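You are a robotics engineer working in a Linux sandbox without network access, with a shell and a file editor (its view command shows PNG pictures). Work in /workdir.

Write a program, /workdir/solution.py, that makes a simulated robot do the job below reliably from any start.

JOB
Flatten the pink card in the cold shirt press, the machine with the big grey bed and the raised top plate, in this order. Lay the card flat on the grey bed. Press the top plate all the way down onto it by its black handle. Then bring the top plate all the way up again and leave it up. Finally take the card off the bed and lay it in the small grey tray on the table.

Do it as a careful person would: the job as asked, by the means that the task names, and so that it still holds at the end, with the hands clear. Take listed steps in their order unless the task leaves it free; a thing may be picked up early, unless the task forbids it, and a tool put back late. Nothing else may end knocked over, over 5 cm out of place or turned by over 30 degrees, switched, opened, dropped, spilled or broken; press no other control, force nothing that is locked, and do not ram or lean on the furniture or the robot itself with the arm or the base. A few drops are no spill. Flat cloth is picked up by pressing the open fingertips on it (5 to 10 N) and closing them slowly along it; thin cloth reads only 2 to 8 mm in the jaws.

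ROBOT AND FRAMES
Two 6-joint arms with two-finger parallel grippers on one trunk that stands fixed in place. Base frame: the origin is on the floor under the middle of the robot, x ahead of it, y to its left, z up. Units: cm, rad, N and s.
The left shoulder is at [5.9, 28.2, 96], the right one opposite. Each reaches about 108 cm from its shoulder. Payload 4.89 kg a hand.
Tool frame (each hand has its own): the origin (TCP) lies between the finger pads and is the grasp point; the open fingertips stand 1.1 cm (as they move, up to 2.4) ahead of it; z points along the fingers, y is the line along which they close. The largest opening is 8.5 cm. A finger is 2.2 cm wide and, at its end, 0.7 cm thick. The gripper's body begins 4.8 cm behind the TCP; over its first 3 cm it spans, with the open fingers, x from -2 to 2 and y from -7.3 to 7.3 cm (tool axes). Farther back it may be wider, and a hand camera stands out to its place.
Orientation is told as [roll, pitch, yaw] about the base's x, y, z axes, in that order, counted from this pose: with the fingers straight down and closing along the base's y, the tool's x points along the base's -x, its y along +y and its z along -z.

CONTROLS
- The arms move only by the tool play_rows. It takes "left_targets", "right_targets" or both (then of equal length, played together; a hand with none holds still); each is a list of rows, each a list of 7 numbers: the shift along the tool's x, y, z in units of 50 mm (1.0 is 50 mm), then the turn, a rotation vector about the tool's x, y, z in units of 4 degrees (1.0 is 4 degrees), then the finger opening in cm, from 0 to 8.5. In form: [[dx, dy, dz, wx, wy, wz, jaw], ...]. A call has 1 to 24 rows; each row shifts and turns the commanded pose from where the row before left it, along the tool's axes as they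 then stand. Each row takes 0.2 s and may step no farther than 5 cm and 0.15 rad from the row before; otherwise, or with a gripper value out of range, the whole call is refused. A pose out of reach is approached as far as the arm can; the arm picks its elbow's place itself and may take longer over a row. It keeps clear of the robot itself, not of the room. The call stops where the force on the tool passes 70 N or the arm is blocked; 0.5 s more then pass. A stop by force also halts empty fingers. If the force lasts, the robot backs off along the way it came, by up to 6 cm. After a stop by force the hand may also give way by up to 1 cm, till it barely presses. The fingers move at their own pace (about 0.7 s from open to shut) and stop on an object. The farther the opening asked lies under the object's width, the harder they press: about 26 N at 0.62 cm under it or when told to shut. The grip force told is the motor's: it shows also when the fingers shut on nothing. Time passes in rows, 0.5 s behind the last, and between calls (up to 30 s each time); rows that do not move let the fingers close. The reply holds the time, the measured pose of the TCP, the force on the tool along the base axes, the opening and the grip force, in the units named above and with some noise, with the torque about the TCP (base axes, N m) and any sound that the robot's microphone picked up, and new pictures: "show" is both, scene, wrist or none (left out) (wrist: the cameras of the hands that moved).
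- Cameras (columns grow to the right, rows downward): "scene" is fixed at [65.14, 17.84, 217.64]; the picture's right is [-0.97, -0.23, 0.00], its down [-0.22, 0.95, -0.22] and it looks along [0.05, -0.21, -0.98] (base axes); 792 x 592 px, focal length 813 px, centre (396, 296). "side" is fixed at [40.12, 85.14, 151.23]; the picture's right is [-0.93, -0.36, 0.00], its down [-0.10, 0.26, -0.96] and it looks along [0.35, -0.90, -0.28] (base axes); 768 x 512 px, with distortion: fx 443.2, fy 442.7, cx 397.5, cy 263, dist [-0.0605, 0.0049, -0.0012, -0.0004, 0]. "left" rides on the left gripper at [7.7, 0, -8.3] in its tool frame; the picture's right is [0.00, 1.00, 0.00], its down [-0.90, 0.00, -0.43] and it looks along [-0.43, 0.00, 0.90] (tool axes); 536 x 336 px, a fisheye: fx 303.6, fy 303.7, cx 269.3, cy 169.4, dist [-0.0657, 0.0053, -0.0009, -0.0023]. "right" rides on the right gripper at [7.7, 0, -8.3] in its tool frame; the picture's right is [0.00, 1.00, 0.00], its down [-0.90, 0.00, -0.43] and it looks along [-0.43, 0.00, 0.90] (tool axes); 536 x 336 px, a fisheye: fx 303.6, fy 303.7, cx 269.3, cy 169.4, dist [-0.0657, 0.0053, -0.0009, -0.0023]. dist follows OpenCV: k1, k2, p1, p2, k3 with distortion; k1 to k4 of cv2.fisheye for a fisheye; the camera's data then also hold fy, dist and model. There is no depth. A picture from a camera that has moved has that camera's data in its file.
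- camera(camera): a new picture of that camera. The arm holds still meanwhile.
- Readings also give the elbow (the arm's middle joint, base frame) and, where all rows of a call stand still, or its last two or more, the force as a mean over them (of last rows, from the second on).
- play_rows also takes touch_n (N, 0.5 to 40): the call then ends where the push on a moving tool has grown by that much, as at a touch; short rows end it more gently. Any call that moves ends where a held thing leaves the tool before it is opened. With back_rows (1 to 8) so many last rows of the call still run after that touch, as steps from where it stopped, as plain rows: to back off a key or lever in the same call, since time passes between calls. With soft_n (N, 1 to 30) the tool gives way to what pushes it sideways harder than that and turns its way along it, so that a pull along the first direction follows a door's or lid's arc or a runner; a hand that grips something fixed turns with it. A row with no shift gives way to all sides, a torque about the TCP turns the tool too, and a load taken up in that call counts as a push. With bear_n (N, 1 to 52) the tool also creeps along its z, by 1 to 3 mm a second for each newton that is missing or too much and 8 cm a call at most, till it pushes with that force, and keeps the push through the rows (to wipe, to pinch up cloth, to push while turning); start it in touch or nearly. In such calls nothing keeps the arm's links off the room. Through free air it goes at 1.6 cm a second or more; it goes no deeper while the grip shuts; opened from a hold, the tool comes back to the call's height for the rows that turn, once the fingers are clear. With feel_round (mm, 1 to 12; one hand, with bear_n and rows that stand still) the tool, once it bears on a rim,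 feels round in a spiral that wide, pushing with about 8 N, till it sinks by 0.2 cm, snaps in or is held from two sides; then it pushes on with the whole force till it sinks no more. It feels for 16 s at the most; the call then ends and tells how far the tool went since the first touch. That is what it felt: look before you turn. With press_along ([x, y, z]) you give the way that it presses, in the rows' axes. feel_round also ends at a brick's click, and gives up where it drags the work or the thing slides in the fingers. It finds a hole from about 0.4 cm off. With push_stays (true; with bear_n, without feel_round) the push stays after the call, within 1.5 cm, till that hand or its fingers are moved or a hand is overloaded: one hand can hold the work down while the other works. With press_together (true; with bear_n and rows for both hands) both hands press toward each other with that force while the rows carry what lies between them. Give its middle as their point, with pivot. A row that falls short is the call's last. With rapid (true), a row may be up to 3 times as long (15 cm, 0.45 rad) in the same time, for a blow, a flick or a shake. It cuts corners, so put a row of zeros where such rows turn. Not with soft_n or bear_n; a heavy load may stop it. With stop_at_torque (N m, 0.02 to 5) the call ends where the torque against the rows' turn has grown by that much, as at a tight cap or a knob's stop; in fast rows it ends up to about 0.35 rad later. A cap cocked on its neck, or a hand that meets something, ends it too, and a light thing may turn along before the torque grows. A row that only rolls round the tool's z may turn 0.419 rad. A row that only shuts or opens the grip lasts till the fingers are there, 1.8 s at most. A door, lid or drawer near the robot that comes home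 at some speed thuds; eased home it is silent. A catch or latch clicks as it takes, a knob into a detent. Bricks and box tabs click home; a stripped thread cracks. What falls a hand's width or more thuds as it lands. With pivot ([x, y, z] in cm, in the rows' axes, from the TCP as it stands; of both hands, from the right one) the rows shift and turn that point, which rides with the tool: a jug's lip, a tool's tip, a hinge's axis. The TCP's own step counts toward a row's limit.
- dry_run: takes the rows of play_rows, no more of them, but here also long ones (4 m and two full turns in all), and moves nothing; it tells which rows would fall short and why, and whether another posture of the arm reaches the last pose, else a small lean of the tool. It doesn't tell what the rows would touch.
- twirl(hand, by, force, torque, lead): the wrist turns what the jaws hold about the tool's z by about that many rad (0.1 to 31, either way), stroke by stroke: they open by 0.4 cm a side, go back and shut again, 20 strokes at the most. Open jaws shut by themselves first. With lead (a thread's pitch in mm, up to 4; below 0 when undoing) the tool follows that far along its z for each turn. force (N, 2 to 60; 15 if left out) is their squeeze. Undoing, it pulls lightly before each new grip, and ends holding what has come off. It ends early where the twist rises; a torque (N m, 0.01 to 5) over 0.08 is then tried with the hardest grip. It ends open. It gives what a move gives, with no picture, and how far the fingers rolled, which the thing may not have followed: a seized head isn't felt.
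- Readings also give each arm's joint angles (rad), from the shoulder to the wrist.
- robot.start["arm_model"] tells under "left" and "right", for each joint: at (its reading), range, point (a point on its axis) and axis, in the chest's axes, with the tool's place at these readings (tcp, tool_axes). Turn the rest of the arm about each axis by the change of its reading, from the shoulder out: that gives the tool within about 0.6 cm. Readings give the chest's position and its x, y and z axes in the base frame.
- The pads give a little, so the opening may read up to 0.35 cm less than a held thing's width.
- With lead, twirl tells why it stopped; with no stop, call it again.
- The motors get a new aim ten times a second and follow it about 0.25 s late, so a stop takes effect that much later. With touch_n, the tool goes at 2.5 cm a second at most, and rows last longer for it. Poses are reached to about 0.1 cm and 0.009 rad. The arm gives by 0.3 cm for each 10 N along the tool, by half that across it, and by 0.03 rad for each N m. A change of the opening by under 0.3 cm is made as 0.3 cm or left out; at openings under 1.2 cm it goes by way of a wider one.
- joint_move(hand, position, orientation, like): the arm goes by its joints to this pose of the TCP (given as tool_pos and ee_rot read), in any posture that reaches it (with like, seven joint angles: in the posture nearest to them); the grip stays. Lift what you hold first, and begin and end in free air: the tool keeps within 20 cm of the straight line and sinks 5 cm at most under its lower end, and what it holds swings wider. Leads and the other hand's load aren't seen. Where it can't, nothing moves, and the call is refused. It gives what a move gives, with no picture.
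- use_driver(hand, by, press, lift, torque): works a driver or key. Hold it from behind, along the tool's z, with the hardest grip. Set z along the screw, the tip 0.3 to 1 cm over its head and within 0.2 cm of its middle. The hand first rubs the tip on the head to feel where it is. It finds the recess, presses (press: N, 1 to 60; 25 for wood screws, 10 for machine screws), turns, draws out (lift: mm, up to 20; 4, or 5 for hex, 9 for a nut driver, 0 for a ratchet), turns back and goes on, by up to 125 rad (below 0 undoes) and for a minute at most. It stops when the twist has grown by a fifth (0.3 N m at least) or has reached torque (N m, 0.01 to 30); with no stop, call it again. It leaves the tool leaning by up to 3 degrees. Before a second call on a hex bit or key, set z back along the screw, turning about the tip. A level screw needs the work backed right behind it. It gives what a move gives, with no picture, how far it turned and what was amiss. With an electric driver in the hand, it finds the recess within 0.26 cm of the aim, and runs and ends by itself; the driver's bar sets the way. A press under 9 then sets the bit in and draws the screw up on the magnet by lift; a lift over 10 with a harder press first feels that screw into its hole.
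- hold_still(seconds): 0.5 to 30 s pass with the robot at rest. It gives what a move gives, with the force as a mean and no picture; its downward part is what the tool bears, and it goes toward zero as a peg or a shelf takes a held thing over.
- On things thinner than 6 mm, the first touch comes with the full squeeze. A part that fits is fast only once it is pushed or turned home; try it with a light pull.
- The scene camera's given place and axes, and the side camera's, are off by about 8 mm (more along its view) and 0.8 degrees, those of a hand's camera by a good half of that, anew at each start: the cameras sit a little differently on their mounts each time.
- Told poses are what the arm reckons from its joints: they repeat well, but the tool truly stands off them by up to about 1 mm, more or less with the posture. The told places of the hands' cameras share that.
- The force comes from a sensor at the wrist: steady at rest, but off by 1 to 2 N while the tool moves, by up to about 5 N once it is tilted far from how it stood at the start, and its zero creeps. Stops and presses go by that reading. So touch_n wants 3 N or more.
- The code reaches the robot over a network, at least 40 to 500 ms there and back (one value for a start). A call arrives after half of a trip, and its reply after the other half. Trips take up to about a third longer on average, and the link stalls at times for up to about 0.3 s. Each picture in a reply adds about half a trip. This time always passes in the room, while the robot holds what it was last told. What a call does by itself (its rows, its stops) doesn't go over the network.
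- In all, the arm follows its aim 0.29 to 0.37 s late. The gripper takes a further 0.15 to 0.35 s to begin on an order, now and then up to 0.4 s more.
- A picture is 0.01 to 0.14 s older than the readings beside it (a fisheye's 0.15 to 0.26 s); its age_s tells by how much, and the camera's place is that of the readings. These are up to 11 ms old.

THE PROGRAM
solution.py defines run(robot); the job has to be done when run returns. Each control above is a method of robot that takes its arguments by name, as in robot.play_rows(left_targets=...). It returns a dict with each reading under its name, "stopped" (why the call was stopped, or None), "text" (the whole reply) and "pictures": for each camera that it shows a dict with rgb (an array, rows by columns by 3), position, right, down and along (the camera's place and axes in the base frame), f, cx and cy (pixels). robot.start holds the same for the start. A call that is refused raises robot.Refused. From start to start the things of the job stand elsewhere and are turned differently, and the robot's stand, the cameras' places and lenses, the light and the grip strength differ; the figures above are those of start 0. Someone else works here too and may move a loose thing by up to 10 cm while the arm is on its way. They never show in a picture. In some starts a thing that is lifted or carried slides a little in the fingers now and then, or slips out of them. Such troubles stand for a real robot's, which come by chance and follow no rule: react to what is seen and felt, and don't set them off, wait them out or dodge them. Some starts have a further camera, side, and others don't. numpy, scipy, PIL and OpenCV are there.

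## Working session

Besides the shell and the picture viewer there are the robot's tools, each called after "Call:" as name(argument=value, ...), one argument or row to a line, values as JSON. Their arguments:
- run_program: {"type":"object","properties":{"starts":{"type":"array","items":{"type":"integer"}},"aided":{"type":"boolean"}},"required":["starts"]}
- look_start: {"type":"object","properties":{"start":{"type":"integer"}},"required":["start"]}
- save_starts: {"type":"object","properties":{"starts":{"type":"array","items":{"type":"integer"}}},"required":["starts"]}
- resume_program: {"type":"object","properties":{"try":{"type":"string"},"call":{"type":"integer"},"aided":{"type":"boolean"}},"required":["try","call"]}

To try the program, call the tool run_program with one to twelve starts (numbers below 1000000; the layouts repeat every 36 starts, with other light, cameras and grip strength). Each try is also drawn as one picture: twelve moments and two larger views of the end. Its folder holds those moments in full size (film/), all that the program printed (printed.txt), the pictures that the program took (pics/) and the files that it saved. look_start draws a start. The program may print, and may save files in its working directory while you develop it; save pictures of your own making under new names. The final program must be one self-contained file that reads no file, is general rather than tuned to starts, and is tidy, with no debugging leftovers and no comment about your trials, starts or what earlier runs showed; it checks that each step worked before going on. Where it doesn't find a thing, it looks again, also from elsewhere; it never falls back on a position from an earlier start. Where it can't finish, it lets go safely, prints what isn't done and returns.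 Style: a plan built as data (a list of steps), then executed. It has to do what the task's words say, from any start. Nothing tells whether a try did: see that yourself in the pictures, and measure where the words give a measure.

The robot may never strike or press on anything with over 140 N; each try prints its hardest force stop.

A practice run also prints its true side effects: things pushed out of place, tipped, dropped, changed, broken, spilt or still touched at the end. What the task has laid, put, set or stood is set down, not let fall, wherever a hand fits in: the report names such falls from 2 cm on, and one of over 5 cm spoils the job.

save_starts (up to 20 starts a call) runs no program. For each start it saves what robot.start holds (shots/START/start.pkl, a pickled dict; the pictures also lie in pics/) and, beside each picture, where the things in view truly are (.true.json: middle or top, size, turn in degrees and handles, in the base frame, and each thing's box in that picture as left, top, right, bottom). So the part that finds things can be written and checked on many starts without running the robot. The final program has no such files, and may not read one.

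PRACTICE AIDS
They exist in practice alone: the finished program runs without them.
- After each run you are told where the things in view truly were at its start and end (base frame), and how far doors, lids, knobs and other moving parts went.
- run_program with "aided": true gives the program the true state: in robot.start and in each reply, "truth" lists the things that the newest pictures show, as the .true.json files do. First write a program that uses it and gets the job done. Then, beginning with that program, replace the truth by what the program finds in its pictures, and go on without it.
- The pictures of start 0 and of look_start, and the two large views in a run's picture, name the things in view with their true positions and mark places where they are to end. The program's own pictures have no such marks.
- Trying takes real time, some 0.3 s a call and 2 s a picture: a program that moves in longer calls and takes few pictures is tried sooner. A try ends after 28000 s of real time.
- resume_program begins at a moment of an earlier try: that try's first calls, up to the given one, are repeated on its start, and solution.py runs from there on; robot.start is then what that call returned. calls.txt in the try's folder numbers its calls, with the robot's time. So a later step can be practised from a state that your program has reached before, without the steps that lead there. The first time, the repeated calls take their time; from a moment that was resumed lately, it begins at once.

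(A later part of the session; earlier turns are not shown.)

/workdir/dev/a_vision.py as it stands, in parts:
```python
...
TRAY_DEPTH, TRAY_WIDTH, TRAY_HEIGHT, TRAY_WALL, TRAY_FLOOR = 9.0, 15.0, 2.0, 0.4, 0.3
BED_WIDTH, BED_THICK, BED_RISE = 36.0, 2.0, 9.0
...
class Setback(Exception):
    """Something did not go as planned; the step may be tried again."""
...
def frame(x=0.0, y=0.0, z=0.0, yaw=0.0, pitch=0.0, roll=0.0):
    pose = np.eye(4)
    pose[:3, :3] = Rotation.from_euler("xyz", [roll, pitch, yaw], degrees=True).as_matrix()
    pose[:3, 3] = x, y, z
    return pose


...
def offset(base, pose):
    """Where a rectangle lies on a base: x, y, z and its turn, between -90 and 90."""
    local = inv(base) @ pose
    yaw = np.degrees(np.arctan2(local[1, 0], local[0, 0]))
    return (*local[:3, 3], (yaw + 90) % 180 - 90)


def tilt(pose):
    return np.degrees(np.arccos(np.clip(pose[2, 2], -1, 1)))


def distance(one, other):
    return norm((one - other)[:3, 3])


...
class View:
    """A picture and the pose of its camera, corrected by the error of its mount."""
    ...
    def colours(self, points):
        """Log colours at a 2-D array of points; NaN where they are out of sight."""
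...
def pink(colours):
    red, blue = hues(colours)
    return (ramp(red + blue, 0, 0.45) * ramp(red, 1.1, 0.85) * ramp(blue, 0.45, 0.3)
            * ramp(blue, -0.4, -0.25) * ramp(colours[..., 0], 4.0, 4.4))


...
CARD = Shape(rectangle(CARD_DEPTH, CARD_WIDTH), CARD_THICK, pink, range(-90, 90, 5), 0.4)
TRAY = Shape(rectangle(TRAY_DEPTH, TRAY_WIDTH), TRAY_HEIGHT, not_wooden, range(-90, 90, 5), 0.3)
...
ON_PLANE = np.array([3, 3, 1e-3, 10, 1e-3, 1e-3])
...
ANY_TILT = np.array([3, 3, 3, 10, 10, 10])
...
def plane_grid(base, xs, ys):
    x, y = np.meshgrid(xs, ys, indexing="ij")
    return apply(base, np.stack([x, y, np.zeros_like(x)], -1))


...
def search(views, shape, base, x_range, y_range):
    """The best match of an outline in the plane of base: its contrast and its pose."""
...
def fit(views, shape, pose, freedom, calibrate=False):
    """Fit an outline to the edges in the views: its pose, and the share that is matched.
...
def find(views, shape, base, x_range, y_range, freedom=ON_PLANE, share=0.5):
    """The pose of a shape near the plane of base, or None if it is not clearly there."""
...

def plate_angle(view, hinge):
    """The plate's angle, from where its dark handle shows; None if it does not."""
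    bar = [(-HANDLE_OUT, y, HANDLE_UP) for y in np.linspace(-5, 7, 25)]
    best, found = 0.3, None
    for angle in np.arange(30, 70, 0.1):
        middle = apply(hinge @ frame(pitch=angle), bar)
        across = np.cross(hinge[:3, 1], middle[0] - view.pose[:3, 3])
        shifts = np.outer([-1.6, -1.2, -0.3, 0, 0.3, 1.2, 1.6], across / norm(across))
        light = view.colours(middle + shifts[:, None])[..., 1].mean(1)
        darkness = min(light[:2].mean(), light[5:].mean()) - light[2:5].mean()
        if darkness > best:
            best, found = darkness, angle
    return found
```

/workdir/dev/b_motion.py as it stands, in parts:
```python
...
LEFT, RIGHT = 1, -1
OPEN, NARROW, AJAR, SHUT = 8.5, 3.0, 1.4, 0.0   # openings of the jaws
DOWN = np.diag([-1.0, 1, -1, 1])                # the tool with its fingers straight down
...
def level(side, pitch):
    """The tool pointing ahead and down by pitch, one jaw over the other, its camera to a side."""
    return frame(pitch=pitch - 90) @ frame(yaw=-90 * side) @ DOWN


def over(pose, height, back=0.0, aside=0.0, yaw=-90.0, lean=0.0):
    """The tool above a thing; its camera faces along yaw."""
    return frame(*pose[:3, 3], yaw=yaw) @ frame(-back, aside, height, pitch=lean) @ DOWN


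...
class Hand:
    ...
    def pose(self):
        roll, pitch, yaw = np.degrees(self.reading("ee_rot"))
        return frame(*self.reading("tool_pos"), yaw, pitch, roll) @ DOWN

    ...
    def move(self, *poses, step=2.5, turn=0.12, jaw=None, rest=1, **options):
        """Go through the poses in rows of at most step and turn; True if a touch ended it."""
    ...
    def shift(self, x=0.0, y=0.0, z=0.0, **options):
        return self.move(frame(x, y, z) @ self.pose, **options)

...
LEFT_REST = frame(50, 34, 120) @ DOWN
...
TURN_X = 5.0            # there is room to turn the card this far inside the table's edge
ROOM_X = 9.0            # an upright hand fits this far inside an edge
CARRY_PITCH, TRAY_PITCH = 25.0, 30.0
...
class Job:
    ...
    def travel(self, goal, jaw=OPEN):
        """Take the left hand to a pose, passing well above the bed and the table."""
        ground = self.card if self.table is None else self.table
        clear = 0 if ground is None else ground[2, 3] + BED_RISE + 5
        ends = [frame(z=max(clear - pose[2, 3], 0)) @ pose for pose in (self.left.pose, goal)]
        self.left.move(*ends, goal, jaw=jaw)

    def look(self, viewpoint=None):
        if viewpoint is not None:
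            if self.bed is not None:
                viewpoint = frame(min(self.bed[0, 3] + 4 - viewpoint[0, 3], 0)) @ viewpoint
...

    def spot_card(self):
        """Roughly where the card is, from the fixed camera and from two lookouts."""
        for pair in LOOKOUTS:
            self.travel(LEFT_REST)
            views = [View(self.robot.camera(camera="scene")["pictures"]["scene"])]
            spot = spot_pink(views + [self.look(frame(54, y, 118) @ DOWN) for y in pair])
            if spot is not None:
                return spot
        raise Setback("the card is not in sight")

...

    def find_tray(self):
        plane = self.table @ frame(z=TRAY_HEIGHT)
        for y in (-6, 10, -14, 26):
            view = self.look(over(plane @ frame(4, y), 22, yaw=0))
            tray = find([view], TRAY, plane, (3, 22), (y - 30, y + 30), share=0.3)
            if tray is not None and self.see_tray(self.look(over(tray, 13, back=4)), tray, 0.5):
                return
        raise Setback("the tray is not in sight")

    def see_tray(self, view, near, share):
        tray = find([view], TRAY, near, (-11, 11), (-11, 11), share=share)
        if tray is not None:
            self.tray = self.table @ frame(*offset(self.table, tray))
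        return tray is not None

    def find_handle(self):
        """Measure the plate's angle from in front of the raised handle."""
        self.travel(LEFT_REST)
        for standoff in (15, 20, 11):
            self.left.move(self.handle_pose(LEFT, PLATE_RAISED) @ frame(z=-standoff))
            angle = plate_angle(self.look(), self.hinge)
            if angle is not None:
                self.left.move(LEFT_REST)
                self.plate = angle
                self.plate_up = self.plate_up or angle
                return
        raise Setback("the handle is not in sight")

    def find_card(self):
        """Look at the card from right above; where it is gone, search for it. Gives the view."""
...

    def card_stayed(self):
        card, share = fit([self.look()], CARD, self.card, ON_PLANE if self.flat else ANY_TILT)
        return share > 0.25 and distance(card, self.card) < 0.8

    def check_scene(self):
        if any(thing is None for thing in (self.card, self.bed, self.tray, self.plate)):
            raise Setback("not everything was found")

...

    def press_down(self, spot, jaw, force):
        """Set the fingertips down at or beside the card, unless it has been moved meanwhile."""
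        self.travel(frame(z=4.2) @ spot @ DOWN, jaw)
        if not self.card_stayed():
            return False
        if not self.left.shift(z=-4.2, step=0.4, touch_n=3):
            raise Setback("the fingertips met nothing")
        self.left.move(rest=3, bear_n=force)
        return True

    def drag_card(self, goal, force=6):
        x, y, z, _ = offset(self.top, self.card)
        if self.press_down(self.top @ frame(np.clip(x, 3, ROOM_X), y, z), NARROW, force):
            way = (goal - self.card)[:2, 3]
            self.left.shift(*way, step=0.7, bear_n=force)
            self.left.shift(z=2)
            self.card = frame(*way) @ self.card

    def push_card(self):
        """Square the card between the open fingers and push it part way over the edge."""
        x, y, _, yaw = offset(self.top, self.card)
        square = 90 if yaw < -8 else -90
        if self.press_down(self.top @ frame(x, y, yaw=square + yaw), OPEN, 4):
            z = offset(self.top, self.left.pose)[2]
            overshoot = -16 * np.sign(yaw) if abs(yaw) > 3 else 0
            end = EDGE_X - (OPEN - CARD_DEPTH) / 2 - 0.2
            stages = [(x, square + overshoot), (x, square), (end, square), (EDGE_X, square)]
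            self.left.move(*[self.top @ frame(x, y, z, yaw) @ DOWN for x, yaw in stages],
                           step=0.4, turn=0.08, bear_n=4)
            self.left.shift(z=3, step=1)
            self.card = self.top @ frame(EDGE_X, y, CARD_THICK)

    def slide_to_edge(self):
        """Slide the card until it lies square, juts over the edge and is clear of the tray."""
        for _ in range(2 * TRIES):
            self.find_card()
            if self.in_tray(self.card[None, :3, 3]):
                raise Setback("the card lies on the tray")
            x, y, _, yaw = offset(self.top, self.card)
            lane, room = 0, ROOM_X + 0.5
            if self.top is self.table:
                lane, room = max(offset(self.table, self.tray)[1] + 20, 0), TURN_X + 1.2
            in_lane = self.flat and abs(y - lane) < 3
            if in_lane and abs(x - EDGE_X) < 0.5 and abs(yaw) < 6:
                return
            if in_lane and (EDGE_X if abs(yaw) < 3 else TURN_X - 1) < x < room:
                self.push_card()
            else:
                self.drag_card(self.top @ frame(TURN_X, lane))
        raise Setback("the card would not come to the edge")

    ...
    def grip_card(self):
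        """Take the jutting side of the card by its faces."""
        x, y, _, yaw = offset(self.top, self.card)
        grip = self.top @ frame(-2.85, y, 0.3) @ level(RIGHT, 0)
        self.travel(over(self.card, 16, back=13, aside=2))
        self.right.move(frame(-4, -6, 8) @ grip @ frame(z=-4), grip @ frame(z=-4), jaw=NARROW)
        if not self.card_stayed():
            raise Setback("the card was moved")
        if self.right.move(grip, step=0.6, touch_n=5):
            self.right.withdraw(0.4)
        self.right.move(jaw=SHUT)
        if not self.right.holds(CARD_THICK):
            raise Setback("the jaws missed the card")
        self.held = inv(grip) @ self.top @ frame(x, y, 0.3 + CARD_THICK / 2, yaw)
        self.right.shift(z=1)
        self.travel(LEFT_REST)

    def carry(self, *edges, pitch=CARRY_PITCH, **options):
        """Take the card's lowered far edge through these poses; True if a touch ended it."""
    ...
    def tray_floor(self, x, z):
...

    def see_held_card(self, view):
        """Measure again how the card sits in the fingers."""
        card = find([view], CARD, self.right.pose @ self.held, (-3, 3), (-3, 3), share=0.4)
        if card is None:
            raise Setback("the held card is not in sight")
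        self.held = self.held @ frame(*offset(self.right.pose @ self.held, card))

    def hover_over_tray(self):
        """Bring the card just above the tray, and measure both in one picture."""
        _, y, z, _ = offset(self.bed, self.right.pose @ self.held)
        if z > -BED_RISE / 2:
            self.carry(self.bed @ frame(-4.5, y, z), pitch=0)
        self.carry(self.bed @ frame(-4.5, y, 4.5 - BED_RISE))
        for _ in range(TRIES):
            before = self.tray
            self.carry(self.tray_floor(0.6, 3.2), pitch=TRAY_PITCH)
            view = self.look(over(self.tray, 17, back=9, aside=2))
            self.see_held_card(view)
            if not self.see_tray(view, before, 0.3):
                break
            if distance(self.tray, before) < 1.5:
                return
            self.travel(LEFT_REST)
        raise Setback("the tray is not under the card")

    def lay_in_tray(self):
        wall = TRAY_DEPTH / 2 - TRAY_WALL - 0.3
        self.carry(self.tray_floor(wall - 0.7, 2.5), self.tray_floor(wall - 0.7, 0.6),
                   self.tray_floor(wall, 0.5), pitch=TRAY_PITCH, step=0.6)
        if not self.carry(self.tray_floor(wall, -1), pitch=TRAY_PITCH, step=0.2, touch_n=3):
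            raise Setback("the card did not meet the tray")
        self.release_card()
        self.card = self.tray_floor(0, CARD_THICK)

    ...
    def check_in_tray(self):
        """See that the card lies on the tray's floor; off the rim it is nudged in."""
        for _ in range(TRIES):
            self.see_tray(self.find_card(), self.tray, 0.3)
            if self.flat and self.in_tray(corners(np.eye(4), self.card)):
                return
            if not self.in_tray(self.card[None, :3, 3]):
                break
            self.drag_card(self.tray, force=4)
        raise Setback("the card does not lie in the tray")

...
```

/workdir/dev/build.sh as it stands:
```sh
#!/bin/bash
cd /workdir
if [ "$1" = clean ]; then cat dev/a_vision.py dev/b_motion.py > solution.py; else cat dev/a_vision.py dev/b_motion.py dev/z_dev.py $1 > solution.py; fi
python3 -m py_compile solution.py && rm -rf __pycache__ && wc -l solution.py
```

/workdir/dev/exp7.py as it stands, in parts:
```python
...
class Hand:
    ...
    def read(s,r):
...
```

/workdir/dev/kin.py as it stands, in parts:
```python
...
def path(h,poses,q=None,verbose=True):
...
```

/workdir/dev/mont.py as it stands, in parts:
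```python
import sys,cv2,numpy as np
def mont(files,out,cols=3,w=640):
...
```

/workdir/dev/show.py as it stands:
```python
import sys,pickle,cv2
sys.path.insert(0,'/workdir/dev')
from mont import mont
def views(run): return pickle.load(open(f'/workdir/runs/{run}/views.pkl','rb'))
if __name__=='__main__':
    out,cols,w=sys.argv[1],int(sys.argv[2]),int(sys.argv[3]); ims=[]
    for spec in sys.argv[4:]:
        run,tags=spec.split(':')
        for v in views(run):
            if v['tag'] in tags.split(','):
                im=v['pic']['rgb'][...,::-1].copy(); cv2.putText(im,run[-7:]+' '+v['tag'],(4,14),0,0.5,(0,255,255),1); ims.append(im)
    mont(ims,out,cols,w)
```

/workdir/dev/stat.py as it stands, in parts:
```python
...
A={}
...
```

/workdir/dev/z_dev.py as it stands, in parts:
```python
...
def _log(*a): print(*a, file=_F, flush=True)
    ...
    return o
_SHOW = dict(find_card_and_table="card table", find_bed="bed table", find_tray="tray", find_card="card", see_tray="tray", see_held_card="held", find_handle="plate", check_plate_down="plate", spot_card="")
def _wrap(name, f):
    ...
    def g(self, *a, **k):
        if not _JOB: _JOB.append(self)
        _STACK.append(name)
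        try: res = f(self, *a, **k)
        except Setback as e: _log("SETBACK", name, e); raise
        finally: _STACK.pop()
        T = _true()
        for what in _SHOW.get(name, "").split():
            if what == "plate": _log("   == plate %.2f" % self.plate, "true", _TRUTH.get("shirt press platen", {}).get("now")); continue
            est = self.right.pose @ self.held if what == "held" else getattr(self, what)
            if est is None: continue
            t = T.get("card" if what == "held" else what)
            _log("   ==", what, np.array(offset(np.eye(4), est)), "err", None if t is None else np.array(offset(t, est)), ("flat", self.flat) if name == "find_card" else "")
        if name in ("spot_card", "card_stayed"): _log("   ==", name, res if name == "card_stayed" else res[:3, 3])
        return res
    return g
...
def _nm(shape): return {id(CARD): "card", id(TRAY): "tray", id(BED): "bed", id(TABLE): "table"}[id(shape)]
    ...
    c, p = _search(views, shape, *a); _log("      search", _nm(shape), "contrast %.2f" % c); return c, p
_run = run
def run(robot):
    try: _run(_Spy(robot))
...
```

View /workdir/dev/m1.png

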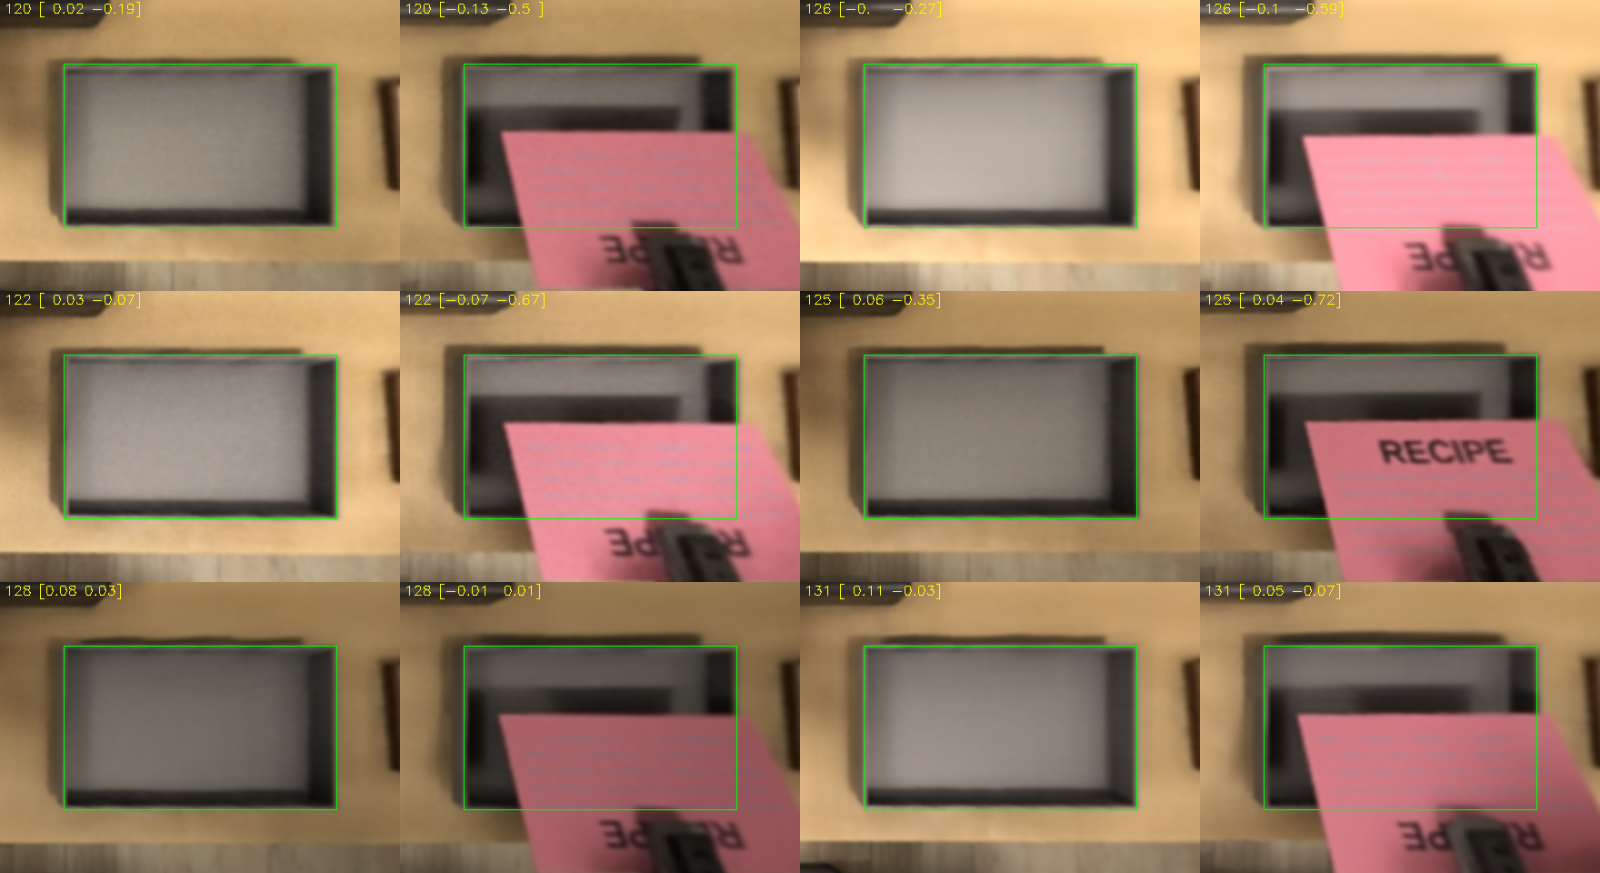

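```bash
cd /workdir; python3 - <<'E'
p='/workdir/dev/b_motion.py'; s=open(p).read()
def rep(a,b):
    global s
    assert s.count(a)==1,(s.count(a),a); s=s.replace(a,b)
def between(a,b,new):
    global s
    i=s.index(a); j=s.index(b,i); s=s[:i]+new+s[j:]
between("    def find_tray(self):","    def find_handle",'''    def find_tray(self):
        plane = self.table @ frame(z=TRAY_HEIGHT)
        for y in (-6, 10, -14, 26):
            view = self.look(over(plane @ frame(4, y), 22, yaw=0))
            tray = find([view], TRAY, plane, (3, 22), (y - 30, y + 30), share=0.3)
            if tray is not None:
                tray = find([self.look(over(tray, 12))], TRAY, tray, (-2, 2), (-2, 2))
            if tray is not None:
                self.tray = self.table @ frame(*offset(self.table, tray))
                return
        raise Setback("the tray is not in sight")

''')
between("    def card_stayed(self):","    def check_scene",'')
between("    def press_down(self","    def push_card",'''    def press_down(self, spot, jaw, force):
        """Set the fingertips down at a spot. Gives the options that keep the push up,
        or None if the card has been moved meanwhile."""
        self.travel(frame(z=4.5) @ spot @ DOWN, jaw)
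        if not still_there(self.look(), CARD, self.card):
            return None
        if not self.left.shift(z=-4.5, step=0.4, touch_n=3):
            raise Setback("the fingertips met nothing")
        push = {"bear_n": force, "press_along": (-self.left.pose[2, :3]).tolist()}
        self.left.move(rest=3, **push)
        return push

    def drag_card(self, goal, force=6):
        """Drag the card under the fingertips; the hand leans back to fit under the plate."""
        x, y, z, _ = offset(self.top, self.card)
        push = self.press_down(self.top @ frame(max(x - 2, 3), y, z, pitch=-25), NARROW, force)
        if push:
            way = (goal - self.card)[:2, 3]
            self.left.shift(*way, step=0.7, **push)
            self.left.shift(z=2)
            self.card = frame(*way) @ self.card

''')
rep('''        if self.press_down(self.top @ frame(x, y, yaw=square + yaw), OPEN, 4):
''','''        push = self.press_down(self.top @ frame(x, y, yaw=square + yaw), OPEN, 4)
        if push:
''')
rep("step=0.4, turn=0.08, bear_n=4)","step=0.4, turn=0.08, **push)")
rep("        if not self.card_stayed():\n            raise Setback(\"the card was moved\")","        if not still_there(self.look(), CARD, self.card):\n            raise Setback(\"the card was moved\")")
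rep('''        self.right.shift(z=1)
        self.travel(LEFT_REST)
''','''        self.travel(LEFT_REST)
        self.right.shift(z=1)
''')
between("    def see_held_card","    def lay_in_tray",'''    def hover_over_tray(self):
        """Bring the card just above the tray, and see how it sits in the fingers now."""
        _, y, z, _ = offset(self.bed, self.right.pose @ self.held)
        if z > -BED_RISE / 2:
            self.carry(self.bed @ frame(-4.5, y, z), pitch=0)
        self.carry(self.bed @ frame(-4.5, y, 4.5 - BED_RISE))
        self.carry(self.tray_floor(0.6, 3.2), pitch=TRAY_PITCH)
        view = self.look(over(self.tray, 17, back=9, aside=2))
        card = find([view], CARD, self.card, (-3, 3), (-3, 3), share=0.4)
        if card is None:
            raise Setback("the held card is not in sight")
        self.held = self.held @ frame(*offset(self.card, card))
        if not still_there(view, TRAY, self.tray):
            raise Setback("the tray was moved")

''')
rep('''            self.see_tray(self.find_card(), self.tray, 0.3)
            if self.flat''','''            tray = find([self.find_card()], TRAY, self.tray, (-11, 11), (-11, 11), share=0.3)
            if tray is None:
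                break
            self.tray = self.table @ frame(*offset(self.table, tray))
            if self.flat''')
rep("ROOM_X = 9.0            # an upright hand fits this far inside an edge","ROOM_X = 9.5            # an upright hand fits this far inside the bed's edge")
rep("lane, room = 0, ROOM_X + 0.5","lane, room = 0, ROOM_X")
open(p,'w').write(s)
p='/workdir/dev/a_vision.py'; s=open(p).read()
rep('''def plate_angle(view''','''def still_there(view, shape, pose):
    seen, matched = fit([view], shape, pose, ON_PLANE)
    return matched > 0.25 and distance(seen, pose) < 1


def plate_angle(view''')
open(p,'w').write(s)
p='/workdir/dev/z_dev.py'; s=open(p).read()
rep('see_tray="tray", see_held_card="held"','check_in_tray="tray", hover_over_tray="held"')
rep('''        if name in ("spot_card", "card_stayed"): _log("   ==", name, res if name == "card_stayed" else res[:3, 3])
''','''        if name == "spot_card": _log("   ==", name, res[:3, 3])
        if name in ("grip_card", "hover_over_tray"): _log("   == inhand", np.array(offset(inv(level(RIGHT, 0)), self.held)))
''')
s=s.replace("_run = run\n",'''_still = still_there
def still_there(view, shape, pose):
    r = _still(view, shape, pose); _log("   == still", _nm(shape), r); return r
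_run = run
''')
open(p,'w').write(s)
E
dev/build.sh
```

```text
909 solution.py
```

Call:
run_program(
  starts=[121,123,127,208,319,431],
  aided=true,
)

```text
start 121: the program ran to its end; ended at 312 s after 152 calls; force stops 0; side effects: none; picture: runs/014_start121/film.png
truly, at the start (base frame, cm): tape log card middle [61.7, 3.7, 86.1], turned -49.0 degrees; shirt press bed top [87.0, -1.0, 95.0], turned -90.0 degrees; shirt press platen middle [95.1, -1.0, 117.4], turned to 55.0 degrees (shut 0.0, open 55.0); blank badge tray top [63.0, -20.0, 86.3], turned -90.0 degrees; blank badge tray middle [63.0, -20.0, 87.0], turned -90.0 degrees; old notes cassette middle [64.0, -37.0, 86.4], turned -85.0 degrees; badge press lever middle [92.5, -41.0, 126.8], turned to -0.0 degrees (shut 0.0, open 60.0)
truly, at the end (base frame, cm): tape log card middle [62.9, -19.9, 86.4], turned -89.0 degrees; shirt press bed top [87.0, -1.0, 95.0], turned -90.0 degrees; shirt press platen middle [95.1, -1.0, 117.4], turned to 55.0 degrees (shut 0.0, open 55.0); blank badge tray top [63.0, -20.0, 86.3], turned -90.0 degrees; old notes cassette middle [64.0, -37.0, 86.4], turned -85.0 degrees; blank badge tray middle [63.0, -20.0, 87.0], turned -90.0 degrees; scrap tape reel middle [66.0, -54.0, 86.5], turned 15.0 degrees
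truly, parts that move: shirt press platen turns from 0 (shut) to 55 (open) degrees: 55 at the start, 0.2 to 55 on the way, 55 at the end; badge press lever turns from 0 (shut) to 60 (open) degrees: -0 at the start, -0 to -0 on the way, -0 at the end; badge press ram slides from 0 (shut) to 52 (open) mm: 0 at the start, 0 to 0 on the way, 0 at the end; shirt press switch turns from 0 (shut) to 50 (open) degrees: -0 at the start, -0 to -0 on the way, -0 at the end
Done: the card was pressed and lies in the tray.

start 123: the program ran to its end; ended at 456 s after 204 calls; force stops 0; side effects: none; picture: runs/014_start123/film.png
truly, at the start (base frame, cm): tape log card middle [62.4, -3.6, 86.1], turned -141.0 degrees; shirt press bed top [87.0, -1.0, 95.0], turned -90.0 degrees; shirt press platen middle [95.1, -1.0, 117.4], turned to 55.0 degrees (shut 0.0, open 55.0); blank badge tray top [63.0, -20.0, 86.3], turned -90.0 degrees; blank badge tray middle [63.0, -20.0, 87.0], turned -90.0 degrees; old notes cassette middle [64.0, -37.0, 86.4], turned -85.0 degrees; badge press lever middle [92.5, -41.0, 126.8], turned to -0.0 degrees (shut 0.0, open 60.0)
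truly, at the end (base frame, cm): tape log card middle [62.7, -19.8, 86.4], turned -91.0 degrees; shirt press bed top [87.0, -1.0, 95.0], turned -90.0 degrees; shirt press platen middle [95.1, -1.0, 117.4], turned to 55.0 degrees (shut 0.0, open 55.0); blank badge tray top [63.0, -20.0, 86.3], turned -90.0 degrees; old notes cassette middle [64.0, -37.0, 86.4], turned -85.0 degrees; blank badge tray middle [63.0, -20.0, 87.0], turned -90.0 degrees; scrap tape reel middle [66.0, -54.0, 86.5], turned 15.0 degrees
truly, parts that move: shirt press platen turns from 0 (shut) to 55 (open) degrees: 55 at the start, 0.2 to 55 on the way, 55 at the end; badge press lever turns from 0 (shut) to 60 (open) degrees: -0 at the start, -0 to -0 on the way, -0 at the end; shirt press switch turns from 0 (shut) to 50 (open) degrees: -0 at the start, -0 to -0 on the way, -0 at the end; badge press ram slides from 0 (shut) to 52 (open) mm: 0 at the start, 0 to 0 on the way, 0 at the end
Setback in hover_over_tray: stopped in row 4 (right hand): the held thing left the tool; the commanded pose is now the measured one
Setback in check_in_tray: the card does not lie in the tray
Done: the card was pressed and lies in the tray.

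start 127: the program ran to its end; ended at 380 s after 155 calls; force stops 0; side effects: none; picture: runs/014_start127/film.png
truly, at the start (base frame, cm): tape log card middle [68.3, 11.8, 86.1], turned 57.0 degrees; shirt press bed top [92.0, 9.0, 95.0], turned -90.0 degrees; shirt press platen middle [100.1, 9.0, 117.4], turned to 55.0 degrees (shut 0.0, open 55.0); blank badge tray top [68.0, -10.0, 86.3], turned -90.0 degrees; old notes cassette middle [69.0, -27.0, 86.4], turned -85.0 degrees; blank badge tray middle [68.0, -10.0, 87.0], turned -90.0 degrees; scrap tape reel middle [71.0, -44.0, 86.5], turned 15.0 degrees
truly, at the end (base frame, cm): tape log card middle [68.0, -9.9, 86.4], turned 89.0 degrees; shirt press bed top [92.0, 9.0, 95.0], turned -90.0 degrees; shirt press platen middle [100.1, 9.0, 117.4], turned to 55.0 degrees (shut 0.0, open 55.0); blank badge tray top [68.1, -10.0, 86.3], turned -90.0 degrees; old notes cassette middle [69.0, -27.0, 86.4], turned -85.0 degrees; scrap tape reel middle [71.0, -44.0, 86.5], turned 15.0 degrees; blank badge tray middle [68.1, -10.0, 87.0], turned -90.0 degrees
truly, parts that move: shirt press platen turns from 0 (shut) to 55 (open) degrees: 55 at the start, 0.2 to 55 on the way, 55 at the end; badge press ram slides from 0 (shut) to 52 (open) mm: 0 at the start, 0 to 0 on the way, 0 at the end; badge press lever turns from 0 (shut) to 60 (open) degrees: -0 at the start, -0 to -0 on the way, -0 at the end; shirt press switch turns from 0 (shut) to 50 (open) degrees: -0 at the start, -0 to -0 on the way, -0 at the end
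Done: the card was pressed and lies in the tray.

start 208: the program ran to its end; ended at 373 s after 153 calls; force stops 0; side effects: none; picture: runs/014_start208/film.png
truly, at the start (base frame, cm): tape log card middle [63.6, 10.4, 86.1], turned -111.0 degrees; shirt press bed top [87.0, 4.0, 95.0], turned -90.0 degrees; shirt press platen middle [95.1, 4.0, 117.4], turned to 55.0 degrees (shut 0.0, open 55.0); blank badge tray top [63.0, -15.0, 86.3], turned -90.0 degrees; old notes cassette middle [64.0, -32.0, 86.4], turned -85.0 degrees; blank badge tray middle [63.0, -15.0, 87.0], turned -90.0 degrees; badge press lever middle [92.5, -36.0, 126.8], turned to -0.0 degrees (shut 0.0, open 60.0); scrap tape reel middle [66.0, -49.0, 86.5], turned 15.0 degrees
truly, at the end (base frame, cm): tape log card middle [62.9, -14.8, 86.4], turned -91.0 degrees; shirt press bed top [87.0, 4.0, 95.0], turned -90.0 degrees; shirt press platen middle [95.1, 4.0, 117.4], turned to 55.0 degrees (shut 0.0, open 55.0); blank badge tray top [63.1, -15.0, 86.3], turned -90.0 degrees; old notes cassette middle [64.0, -32.0, 86.4], turned -85.0 degrees; scrap tape reel middle [66.0, -49.0, 86.5], turned 15.0 degrees; blank badge tray middle [63.1, -15.0, 87.0], turned -90.0 degrees
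truly, parts that move: shirt press platen turns from 0 (shut) to 55 (open) degrees: 55 at the start, 0.2 to 55 on the way, 55 at the end; badge press lever turns from 0 (shut) to 60 (open) degrees: -0 at the start, -0 to -0 on the way, -0 at the end; bulk eraser switch turns from 0 (shut) to 50 (open) degrees: -0 at the start, -0 to -0 on the way, -0 at the end; badge press ram slides from 0 (shut) to 52 (open) mm: 0 at the start, 0 to 0 on the way, 0 at the end; shirt press switch turns from 0 (shut) to 50 (open) degrees: -0 at the start, -0 to -0 on the way, -0 at the end
Done: the card was pressed and lies in the tray.

start 319: the program ran to its end; ended at 561 s after 258 calls; force stops 0; side effects: none; picture: runs/014_start319/film.png
truly, at the start (base frame, cm): tape log card middle [63.6, 0.6, 86.1], turned 0.0 degrees; shirt press bed top [87.0, 4.0, 95.0], turned -90.0 degrees; shirt press platen middle [95.1, 4.0, 117.4], turned to 55.0 degrees (shut 0.0, open 55.0); blank badge tray top [63.0, -15.0, 86.3], turned -90.0 degrees; old notes cassette middle [64.0, -32.0, 86.4], turned -85.0 degrees; blank badge tray middle [63.0, -15.0, 87.0], turned -90.0 degrees; badge press lever middle [92.5, -36.0, 126.8], turned to -0.0 degrees (shut 0.0, open 60.0); scrap tape reel middle [66.0, -49.0, 86.5], turned 15.0 degrees
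truly, at the end (base frame, cm): tape log card middle [63.6, 0.6, 86.1], turned 0.0 degrees; shirt press bed top [87.0, 4.0, 95.0], turned -90.0 degrees; shirt press platen middle [95.1, 4.0, 117.4], turned to 55.0 degrees (shut 0.0, open 55.0); blank badge tray top [63.0, -15.0, 86.3], turned -90.0 degrees; old notes cassette middle [64.0, -32.0, 86.4], turned -85.0 degrees; scrap tape reel middle [66.0, -49.0, 86.5], turned 15.0 degrees; blank badge tray middle [63.0, -15.0, 87.0], turned -90.0 degrees; bulk eraser switch middle [76.0, -59.0, 90.3], turned to -0.0 degrees (shut 0.0, open 50.0)
truly, parts that move: shirt press platen turns from 0 (shut) to 55 (open) degrees: 55 at the start, 55 to 55 on the way, 55 at the end; badge press lever turns from 0 (shut) to 60 (open) degrees: -0 at the start, -0 to -0 on the way, -0 at the end; bulk eraser switch turns from 0 (shut) to 50 (open) degrees: -0 at the start, -0 to -0 on the way, -0 at the end; shirt press switch turns from 0 (shut) to 50 (open) degrees: -0 at the start, -0 to -0 on the way, -0 at the end; badge press ram slides from 0 (shut) to 52 (open) mm: 0 at the start, 0 to 0 on the way, 0 at the end
Setback in slide_to_edge: the card would not come to the edge
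Setback in check_on_bed: the card does not lie flat on the bed
Setback in slide_to_edge: the card would not come to the edge
Setback in check_on_bed: the card does not lie flat on the bed
Setback in slide_to_edge: the card would not come to the edge
Setback in check_on_bed: the card does not lie flat on the bed
Setback in slide_to_edge: the card would not come to the edge
Setback in check_on_bed: the card does not lie flat on the bed
Not done: lay the card flat on the bed; press the top plate all the way down; bring the top plate all the way up; lay the card in the tray; move the hands clear.

start 431: the program ran to its end; ended at 318 s after 143 calls; force stops 0; side effects: none; picture: runs/014_start431/film.png
truly, at the start (base frame, cm): tape log card middle [61.1, 12.1, 86.1], turned 123.0 degrees; shirt press bed top [87.0, 9.0, 95.0], turned -90.0 degrees; shirt press platen middle [95.1, 9.0, 117.4], turned to 55.0 degrees (shut 0.0, open 55.0); blank badge tray top [63.0, -10.0, 86.3], turned -90.0 degrees; old notes cassette middle [64.0, -27.0, 86.4], turned -85.0 degrees; badge press lever middle [92.5, -31.0, 126.8], turned to -0.0 degrees (shut 0.0, open 60.0); scrap tape reel middle [66.0, -44.0, 86.5], turned 15.0 degrees; blank badge tray middle [63.0, -10.0, 87.0], turned -90.0 degrees
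truly, at the end (base frame, cm): tape log card middle [63.1, -9.8, 86.4], turned 91.0 degrees; shirt press bed top [87.0, 9.0, 95.0], turned -90.0 degrees; shirt press platen middle [95.1, 9.0, 117.4], turned to 55.0 degrees (shut 0.0, open 55.0); blank badge tray top [63.1, -10.0, 86.3], turned -90.0 degrees; old notes cassette middle [64.0, -27.0, 86.4], turned -85.0 degrees; scrap tape reel middle [66.0, -44.0, 86.5], turned 15.0 degrees; blank badge tray middle [63.1, -10.0, 87.0], turned -90.0 degrees; bulk eraser switch middle [76.0, -54.0, 90.3], turned to -0.0 degrees (shut 0.0, open 50.0); sticky tape reel middle [66.2, -64.0, 86.5], turned 25.0 degrees
truly, parts that move: shirt press platen turns from 0 (shut) to 55 (open) degrees: 55 at the start, 0.2 to 55 on the way, 55 at the end; badge press lever turns from 0 (shut) to 60 (open) degrees: -0 at the start, -0 to -0 on the way, -0 at the end; bulk eraser switch turns from 0 (shut) to 50 (open) degrees: -0 at the start, -0 to -0 on the way, -0 at the end; shirt press switch turns from 0 (shut) to 50 (open) degrees: -0 at the start, -0 to -0 on the way, -0 at the end; badge press ram slides from 0 (shut) to 52 (open) mm: 0 at the start, 0 to 0 on the way, 0 at the end
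Done: the card was pressed and lies in the tray.
```

```bash
cd /workdir; grep -v "search" runs/014_start319/log.txt | sed -n '/== plate/,$p' | sed -n 2,16p | cut -c1-150; echo; grep -v "search\|CAM" runs/014_start123/log.txt | awk '/== inhand/{c++} c>=2' | head -40 | cut -c1-190; grep -h "inhand" runs/014*/log.txt | tr '\n' ' ' | sed 's/== inhand//g; s/  */ /g'; python3 dev/stat.py 014 | grep "tray\|press_down"; python3 - <<'E'
import sys; sys.path.insert(0,'dev')
from show import views; from mont import mont
ims=[]
for r in ('014_start319','014_start208','014_start123'):
    ims+=[v['pic']['rgb'][...,::-1].copy() for v in views(r) if v['where']=='press_down'][:1]
mont(ims,'dev/m1.png',3,480)
E
```

```text
#39 find_card t=80 l p=[ 63.57   0.45 100.38] F=[-0.3  0.5  0. ] gap=8.51 g=0.1 
#41 find_card CAM left
      fit card 1 share 0.80 [64.06  0.86 87.82 88.84] tilt 9.6
      fit card 1 share 0.39 [63.72  8.21 96.03  0.65] tilt 5.9
   == card [64.06  0.86 87.82 88.84] err [ 0.26 -0.46  1.58 -1.16] ('flat', np.False_)
#42 press_down t=87 l p=[62.05  0.91 92.3 ] F=[-0.2 -0.2  0.7] gap=3.04 g=0.2 
#44 press_down CAM left
      fit card 1 share 0.36 [ 62.95   0.46  87.75 -85.29] tilt 9.6
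   == still card False
#45 find_card t=93 l p=[ 64.03   0.84 101.79] F=[-1.   0.4 -0.2] gap=8.51 g=0.0 
#47 find_card CAM left
      fit card 1 share 0.85 [64.11  0.95 88.08 88.94] tilt 10.9
      fit card 1 share 0.40 [63.82  8.44 96.58  1.52] tilt 8.7
   == card [64.11  0.95 88.08 88.94] err [ 0.35 -0.51  1.84 -1.06] ('flat', np.False_)
#48 press_down t=100 l p=[62.12  1.   92.59] F=[ 0.2  0.4 -0.3] gap=3.04 g=0.0 

   == inhand [4.07 0.   0.12 0.07]
#138 hover_over_tray t=318 r p=[57.86 -0.84 96.68] F=[1.1 1.9 0.2] gap=0.24 g=25.5 
#139 hover_over_tray t=320 r p=[58.57 -0.94 94.04] F=[0.9 2.1 0.6] gap=0.24 g=24.7 
#140 hover_over_tray t=322 r p=[57.91 -7.98 93.85] F=[1.2 2.3 0.7] gap=0.0 g=25.0 stopped in row 4 (right hand): the held thing left the tool; the commanded pose is now the measured one
SETBACK hover_over_tray stopped in row 4 (right hand): the held thing left the tool; the commanded pose is now the measured one
#141 retire_left t=323 l p=[ 50.04  33.97 120.  ] F=[ 0.2  0.5 -0.5] gap=8.5 g=0.1 
#142 let_go t=325 r p=[57.95 -8.   93.86] F=[1.2 1.9 0.3] gap=1.4 g=0.1 
#143 retire_right t=329 r p=[ 44.03 -36.06 111.92] F=[1.5 2.2 0.4] gap=1.4 g=0.2 
#144 find_card t=334 l p=[ 61.45  -8.02 106.3 ] F=[-0.5  0.2 -0.2] gap=8.5 g=0.2 
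      fit card 1 share 0.81 [63.72 -3.   86.28  0.3 ] tilt 1.1
      fit card 1 share 0.36 [64.16 -0.05 95.25  0.27] tilt 0.9
#147 find_card t=338 l p=[ 63.63  -3.01 100.24] F=[-0.3 -0.2 -0.2] gap=8.5 g=0.0 
      fit card 1 share 1.00 [63.71 -2.99 86.35  0.26] tilt 0.4
      fit card 1 share 0.41 [ 67.74   0.26  95.32 -89.58] tilt 1.1
      fit card 1 share 1.00 [63.71 -3.   86.33  0.24] tilt 0.0
   == card [63.71 -3.   86.33  0.24] err [ 0.01 -0.    0.09  0.24] ('flat', np.True_)
      fit tray 1 share 0.65 [ 63.12 -20.04  88.09  -0.2 ] tilt 0.0
SETBACK check_in_tray the card does not lie in the tray
#150 retire_left t=344 l p=[ 50.03  33.95 120.1 ] F=[-0.2 -0.4 -0.3] gap=8.5 g=0.0 
#151 let_go t=345 r p=[ 44.01 -36.06 111.93] F=[1.1 2.2 0.2] gap=1.4 g=0.0 
#152 find_tray t=350 l p=[ 60.17  -6.89 109.86] F=[-0.6  0.5 -0.3] gap=8.5 g=0.0 
      fit tray 1 share 0.79 [ 62.97 -19.95  88.09   0.09] tilt 0.0
#155 find_tray t=356 l p=[ 63.06 -19.95 100.07] F=[-0.5  0.4 -0.5] gap=8.5 g=0.0 
      fit tray 1 share 1.00 [ 63.1  -19.92  88.09  -0.01] tilt 0.0
   == tray [ 63.1  -19.92  88.09  -0.01] err [ 0.1   0.08  0.09 -0.01] 
#158 find_card t=360 l p=[ 63.66  -2.97 100.35] F=[-0.4 -0.3  0.1] gap=8.5 g=0.1 
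      fit card 1 share 1.00 [63.73 -3.   86.31  0.24] tilt 0.5
      fit card 1 share 0.41 [ 67.76   0.27  95.33 -89.62] tilt 1.0
      fit card 1 share 1.00 [63.73 -3.   86.33  0.22] tilt 0.0
   == card [63.73 -3.   86.33  0.22] err [ 0.03 -0.    0.09  0.22] ('flat', np.True_)
#161 press_down t=366 l p=[61.79 -3.   90.8 ] F=[-1.1 -0.4 -1.1] gap=2.97 g=0.1 
      fit card 1 share 0.70 [63.78 -2.99 86.33  0.14] tilt 0.0
   == still card True
#164 press_down t=370 l p=[61.76 -3.01 88.87] F=[-1.3  0.2  0.1] gap=2.97 g=0.1 ('touch_n', 3) TOUCH
#165 press_down t=372 l p=[61.77 -3.02 88.84] F=[-1.3  0.5  7.1] gap=2.97 g=0.6 ('bear_n', 6) 
#166 drag_card t=374 l p=[59.23 -0.06 88.83] F=[ 1.2 -2.4  6.1] gap=2.97 g=0.5 ('bear_n', 6) 
#167 drag_card t=375 l p=[59.12  0.12 90.51] F=[-0.5 -0.3 -1.5] gap=2.97 g=0.1 
#168 find_card t=380 l p=[ 61.05  -0.01 100.33] F=[-0.5  0.3 -0.8] gap=8.47 g=0.0 
      fit card 1 share 1.00 [61.23 -0.23 86.31  0.24] tilt 0.0
      fit card 1 share 0.41 [ 65.18   3.1   95.28 -89.64] tilt 1.1
 [ 3.91 0. 0.12 -0.35] [3.86 0. 0.12 0.21] [3.87 0.01 0.12 0.71] [ 4.04 -0. 0.12 0.07] [4.07 0. 0.12 0.07] [ 4.02 -0. 0.12 -0. ] [ 3.98 -0.14 0.12 -0.01] [ 4. -0. 0.12 -0.28] [3.97 0. 0.12 0.04] [ 4.02 -0.08 0.12 -0.18] [ 3.86 -0. 0.12 0.74] [ 3.9 -0. 0.12 0.26] [ 3.96 -0.13 0.12 0.38] [ 3.87 -0. 0.12 -0.01] [ 4.05 -0. 0.12 0.06] [ 4.05 -0.16 0.12 -0.05] contrast tray find_tray 24 [0.62] [0.86]
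share tray 1 find_tray 24 [0.5] [1.]
err tray find_tray 12 [-0.07 -0.02  0.08 -0.65] [0.11 0.12 0.17 0.34]
share card 1 press_down 48 [0.34] [1.]
contrast card hover_over_tray 5 [0.88] [0.91]
share card 1 hover_over_tray 5 [0.85] [0.93]
share tray 1 hover_over_tray 5 [0.43] [0.57]
err held hover_over_tray 5 [-0.1  -0.17 -0.12 -0.5 ] [0.19 0.27 0.02 0.41]
err tray find_card 5 [-0.11 -0.    0.08 -0.25] [0.13 0.15 0.17 0.25]
```

View /workdir/dev/m1.png

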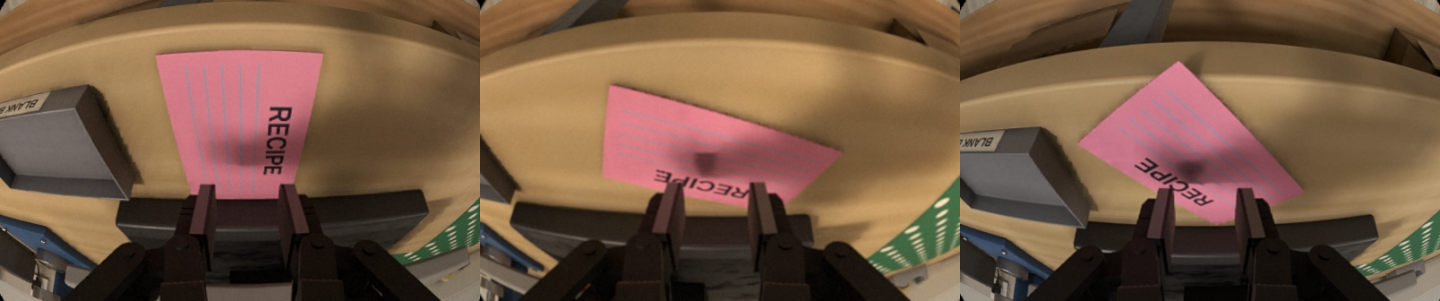

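```bash
cd /workdir; cat > dev/t5.py <<'E'
import sys,glob; sys.path.insert(0,'dev')
from a_vision import *
from show import views as vw
from mont import mont
np.set_printoptions(precision=2,suppress=True,linewidth=200)
A=np.array
v=[v for v in vw('014_start319') if v['where']=='find_card'][0]
k=v['truth']['tape log card']; t=frame(*k['centre'][:2],86.24,yaw=k['yaw']+90); w=View(v['pic'],v['mount'])
c,g=search([w],CARD,frame(*t[:3,3]),(-12,12),(-12,12)); print(c,A(offset(t,g)))
for name,st in (('search',g),('true',t)):
  for fr in (ON_PLANE,ANY_TILT):
    p,m=fit([w],CARD,st,fr); print(name,m,A(offset(t,p)),tilt(p))
G=plane_grid(frame(*t[:3,3]),np.arange(10,-10,-0.05),np.arange(11,-11,-0.05)); c=w.colours(G)
im=np.clip(np.exp(np.nan_to_num(c))-4,0,255).astype(np.uint8)[...,::-1].copy()
pk=cv2.cvtColor((np.nan_to_num(pink(c))*255).astype(np.uint8),cv2.COLOR_GRAY2BGR)
mont([v['pic']['rgb'][...,::-1].copy(),im,pk],'dev/m1.png',3,420)
E
python3 dev/t5.py
```

```text
0.92056656 [-0.  -0.4  0.   0. ]
search 0.8125 [-0.14 -0.    0.   -0.88] 1.4787793334710982e-06
search 0.8125 [ 0.29 -0.49  1.69 -1.14] 10.19282227994148
true 0.8125 [-0.14 -0.    0.   -0.88] 1.7075472925031877e-06
true 0.8125 [ 0.28 -0.48  1.63 -1.1 ] 9.878096505119208
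```

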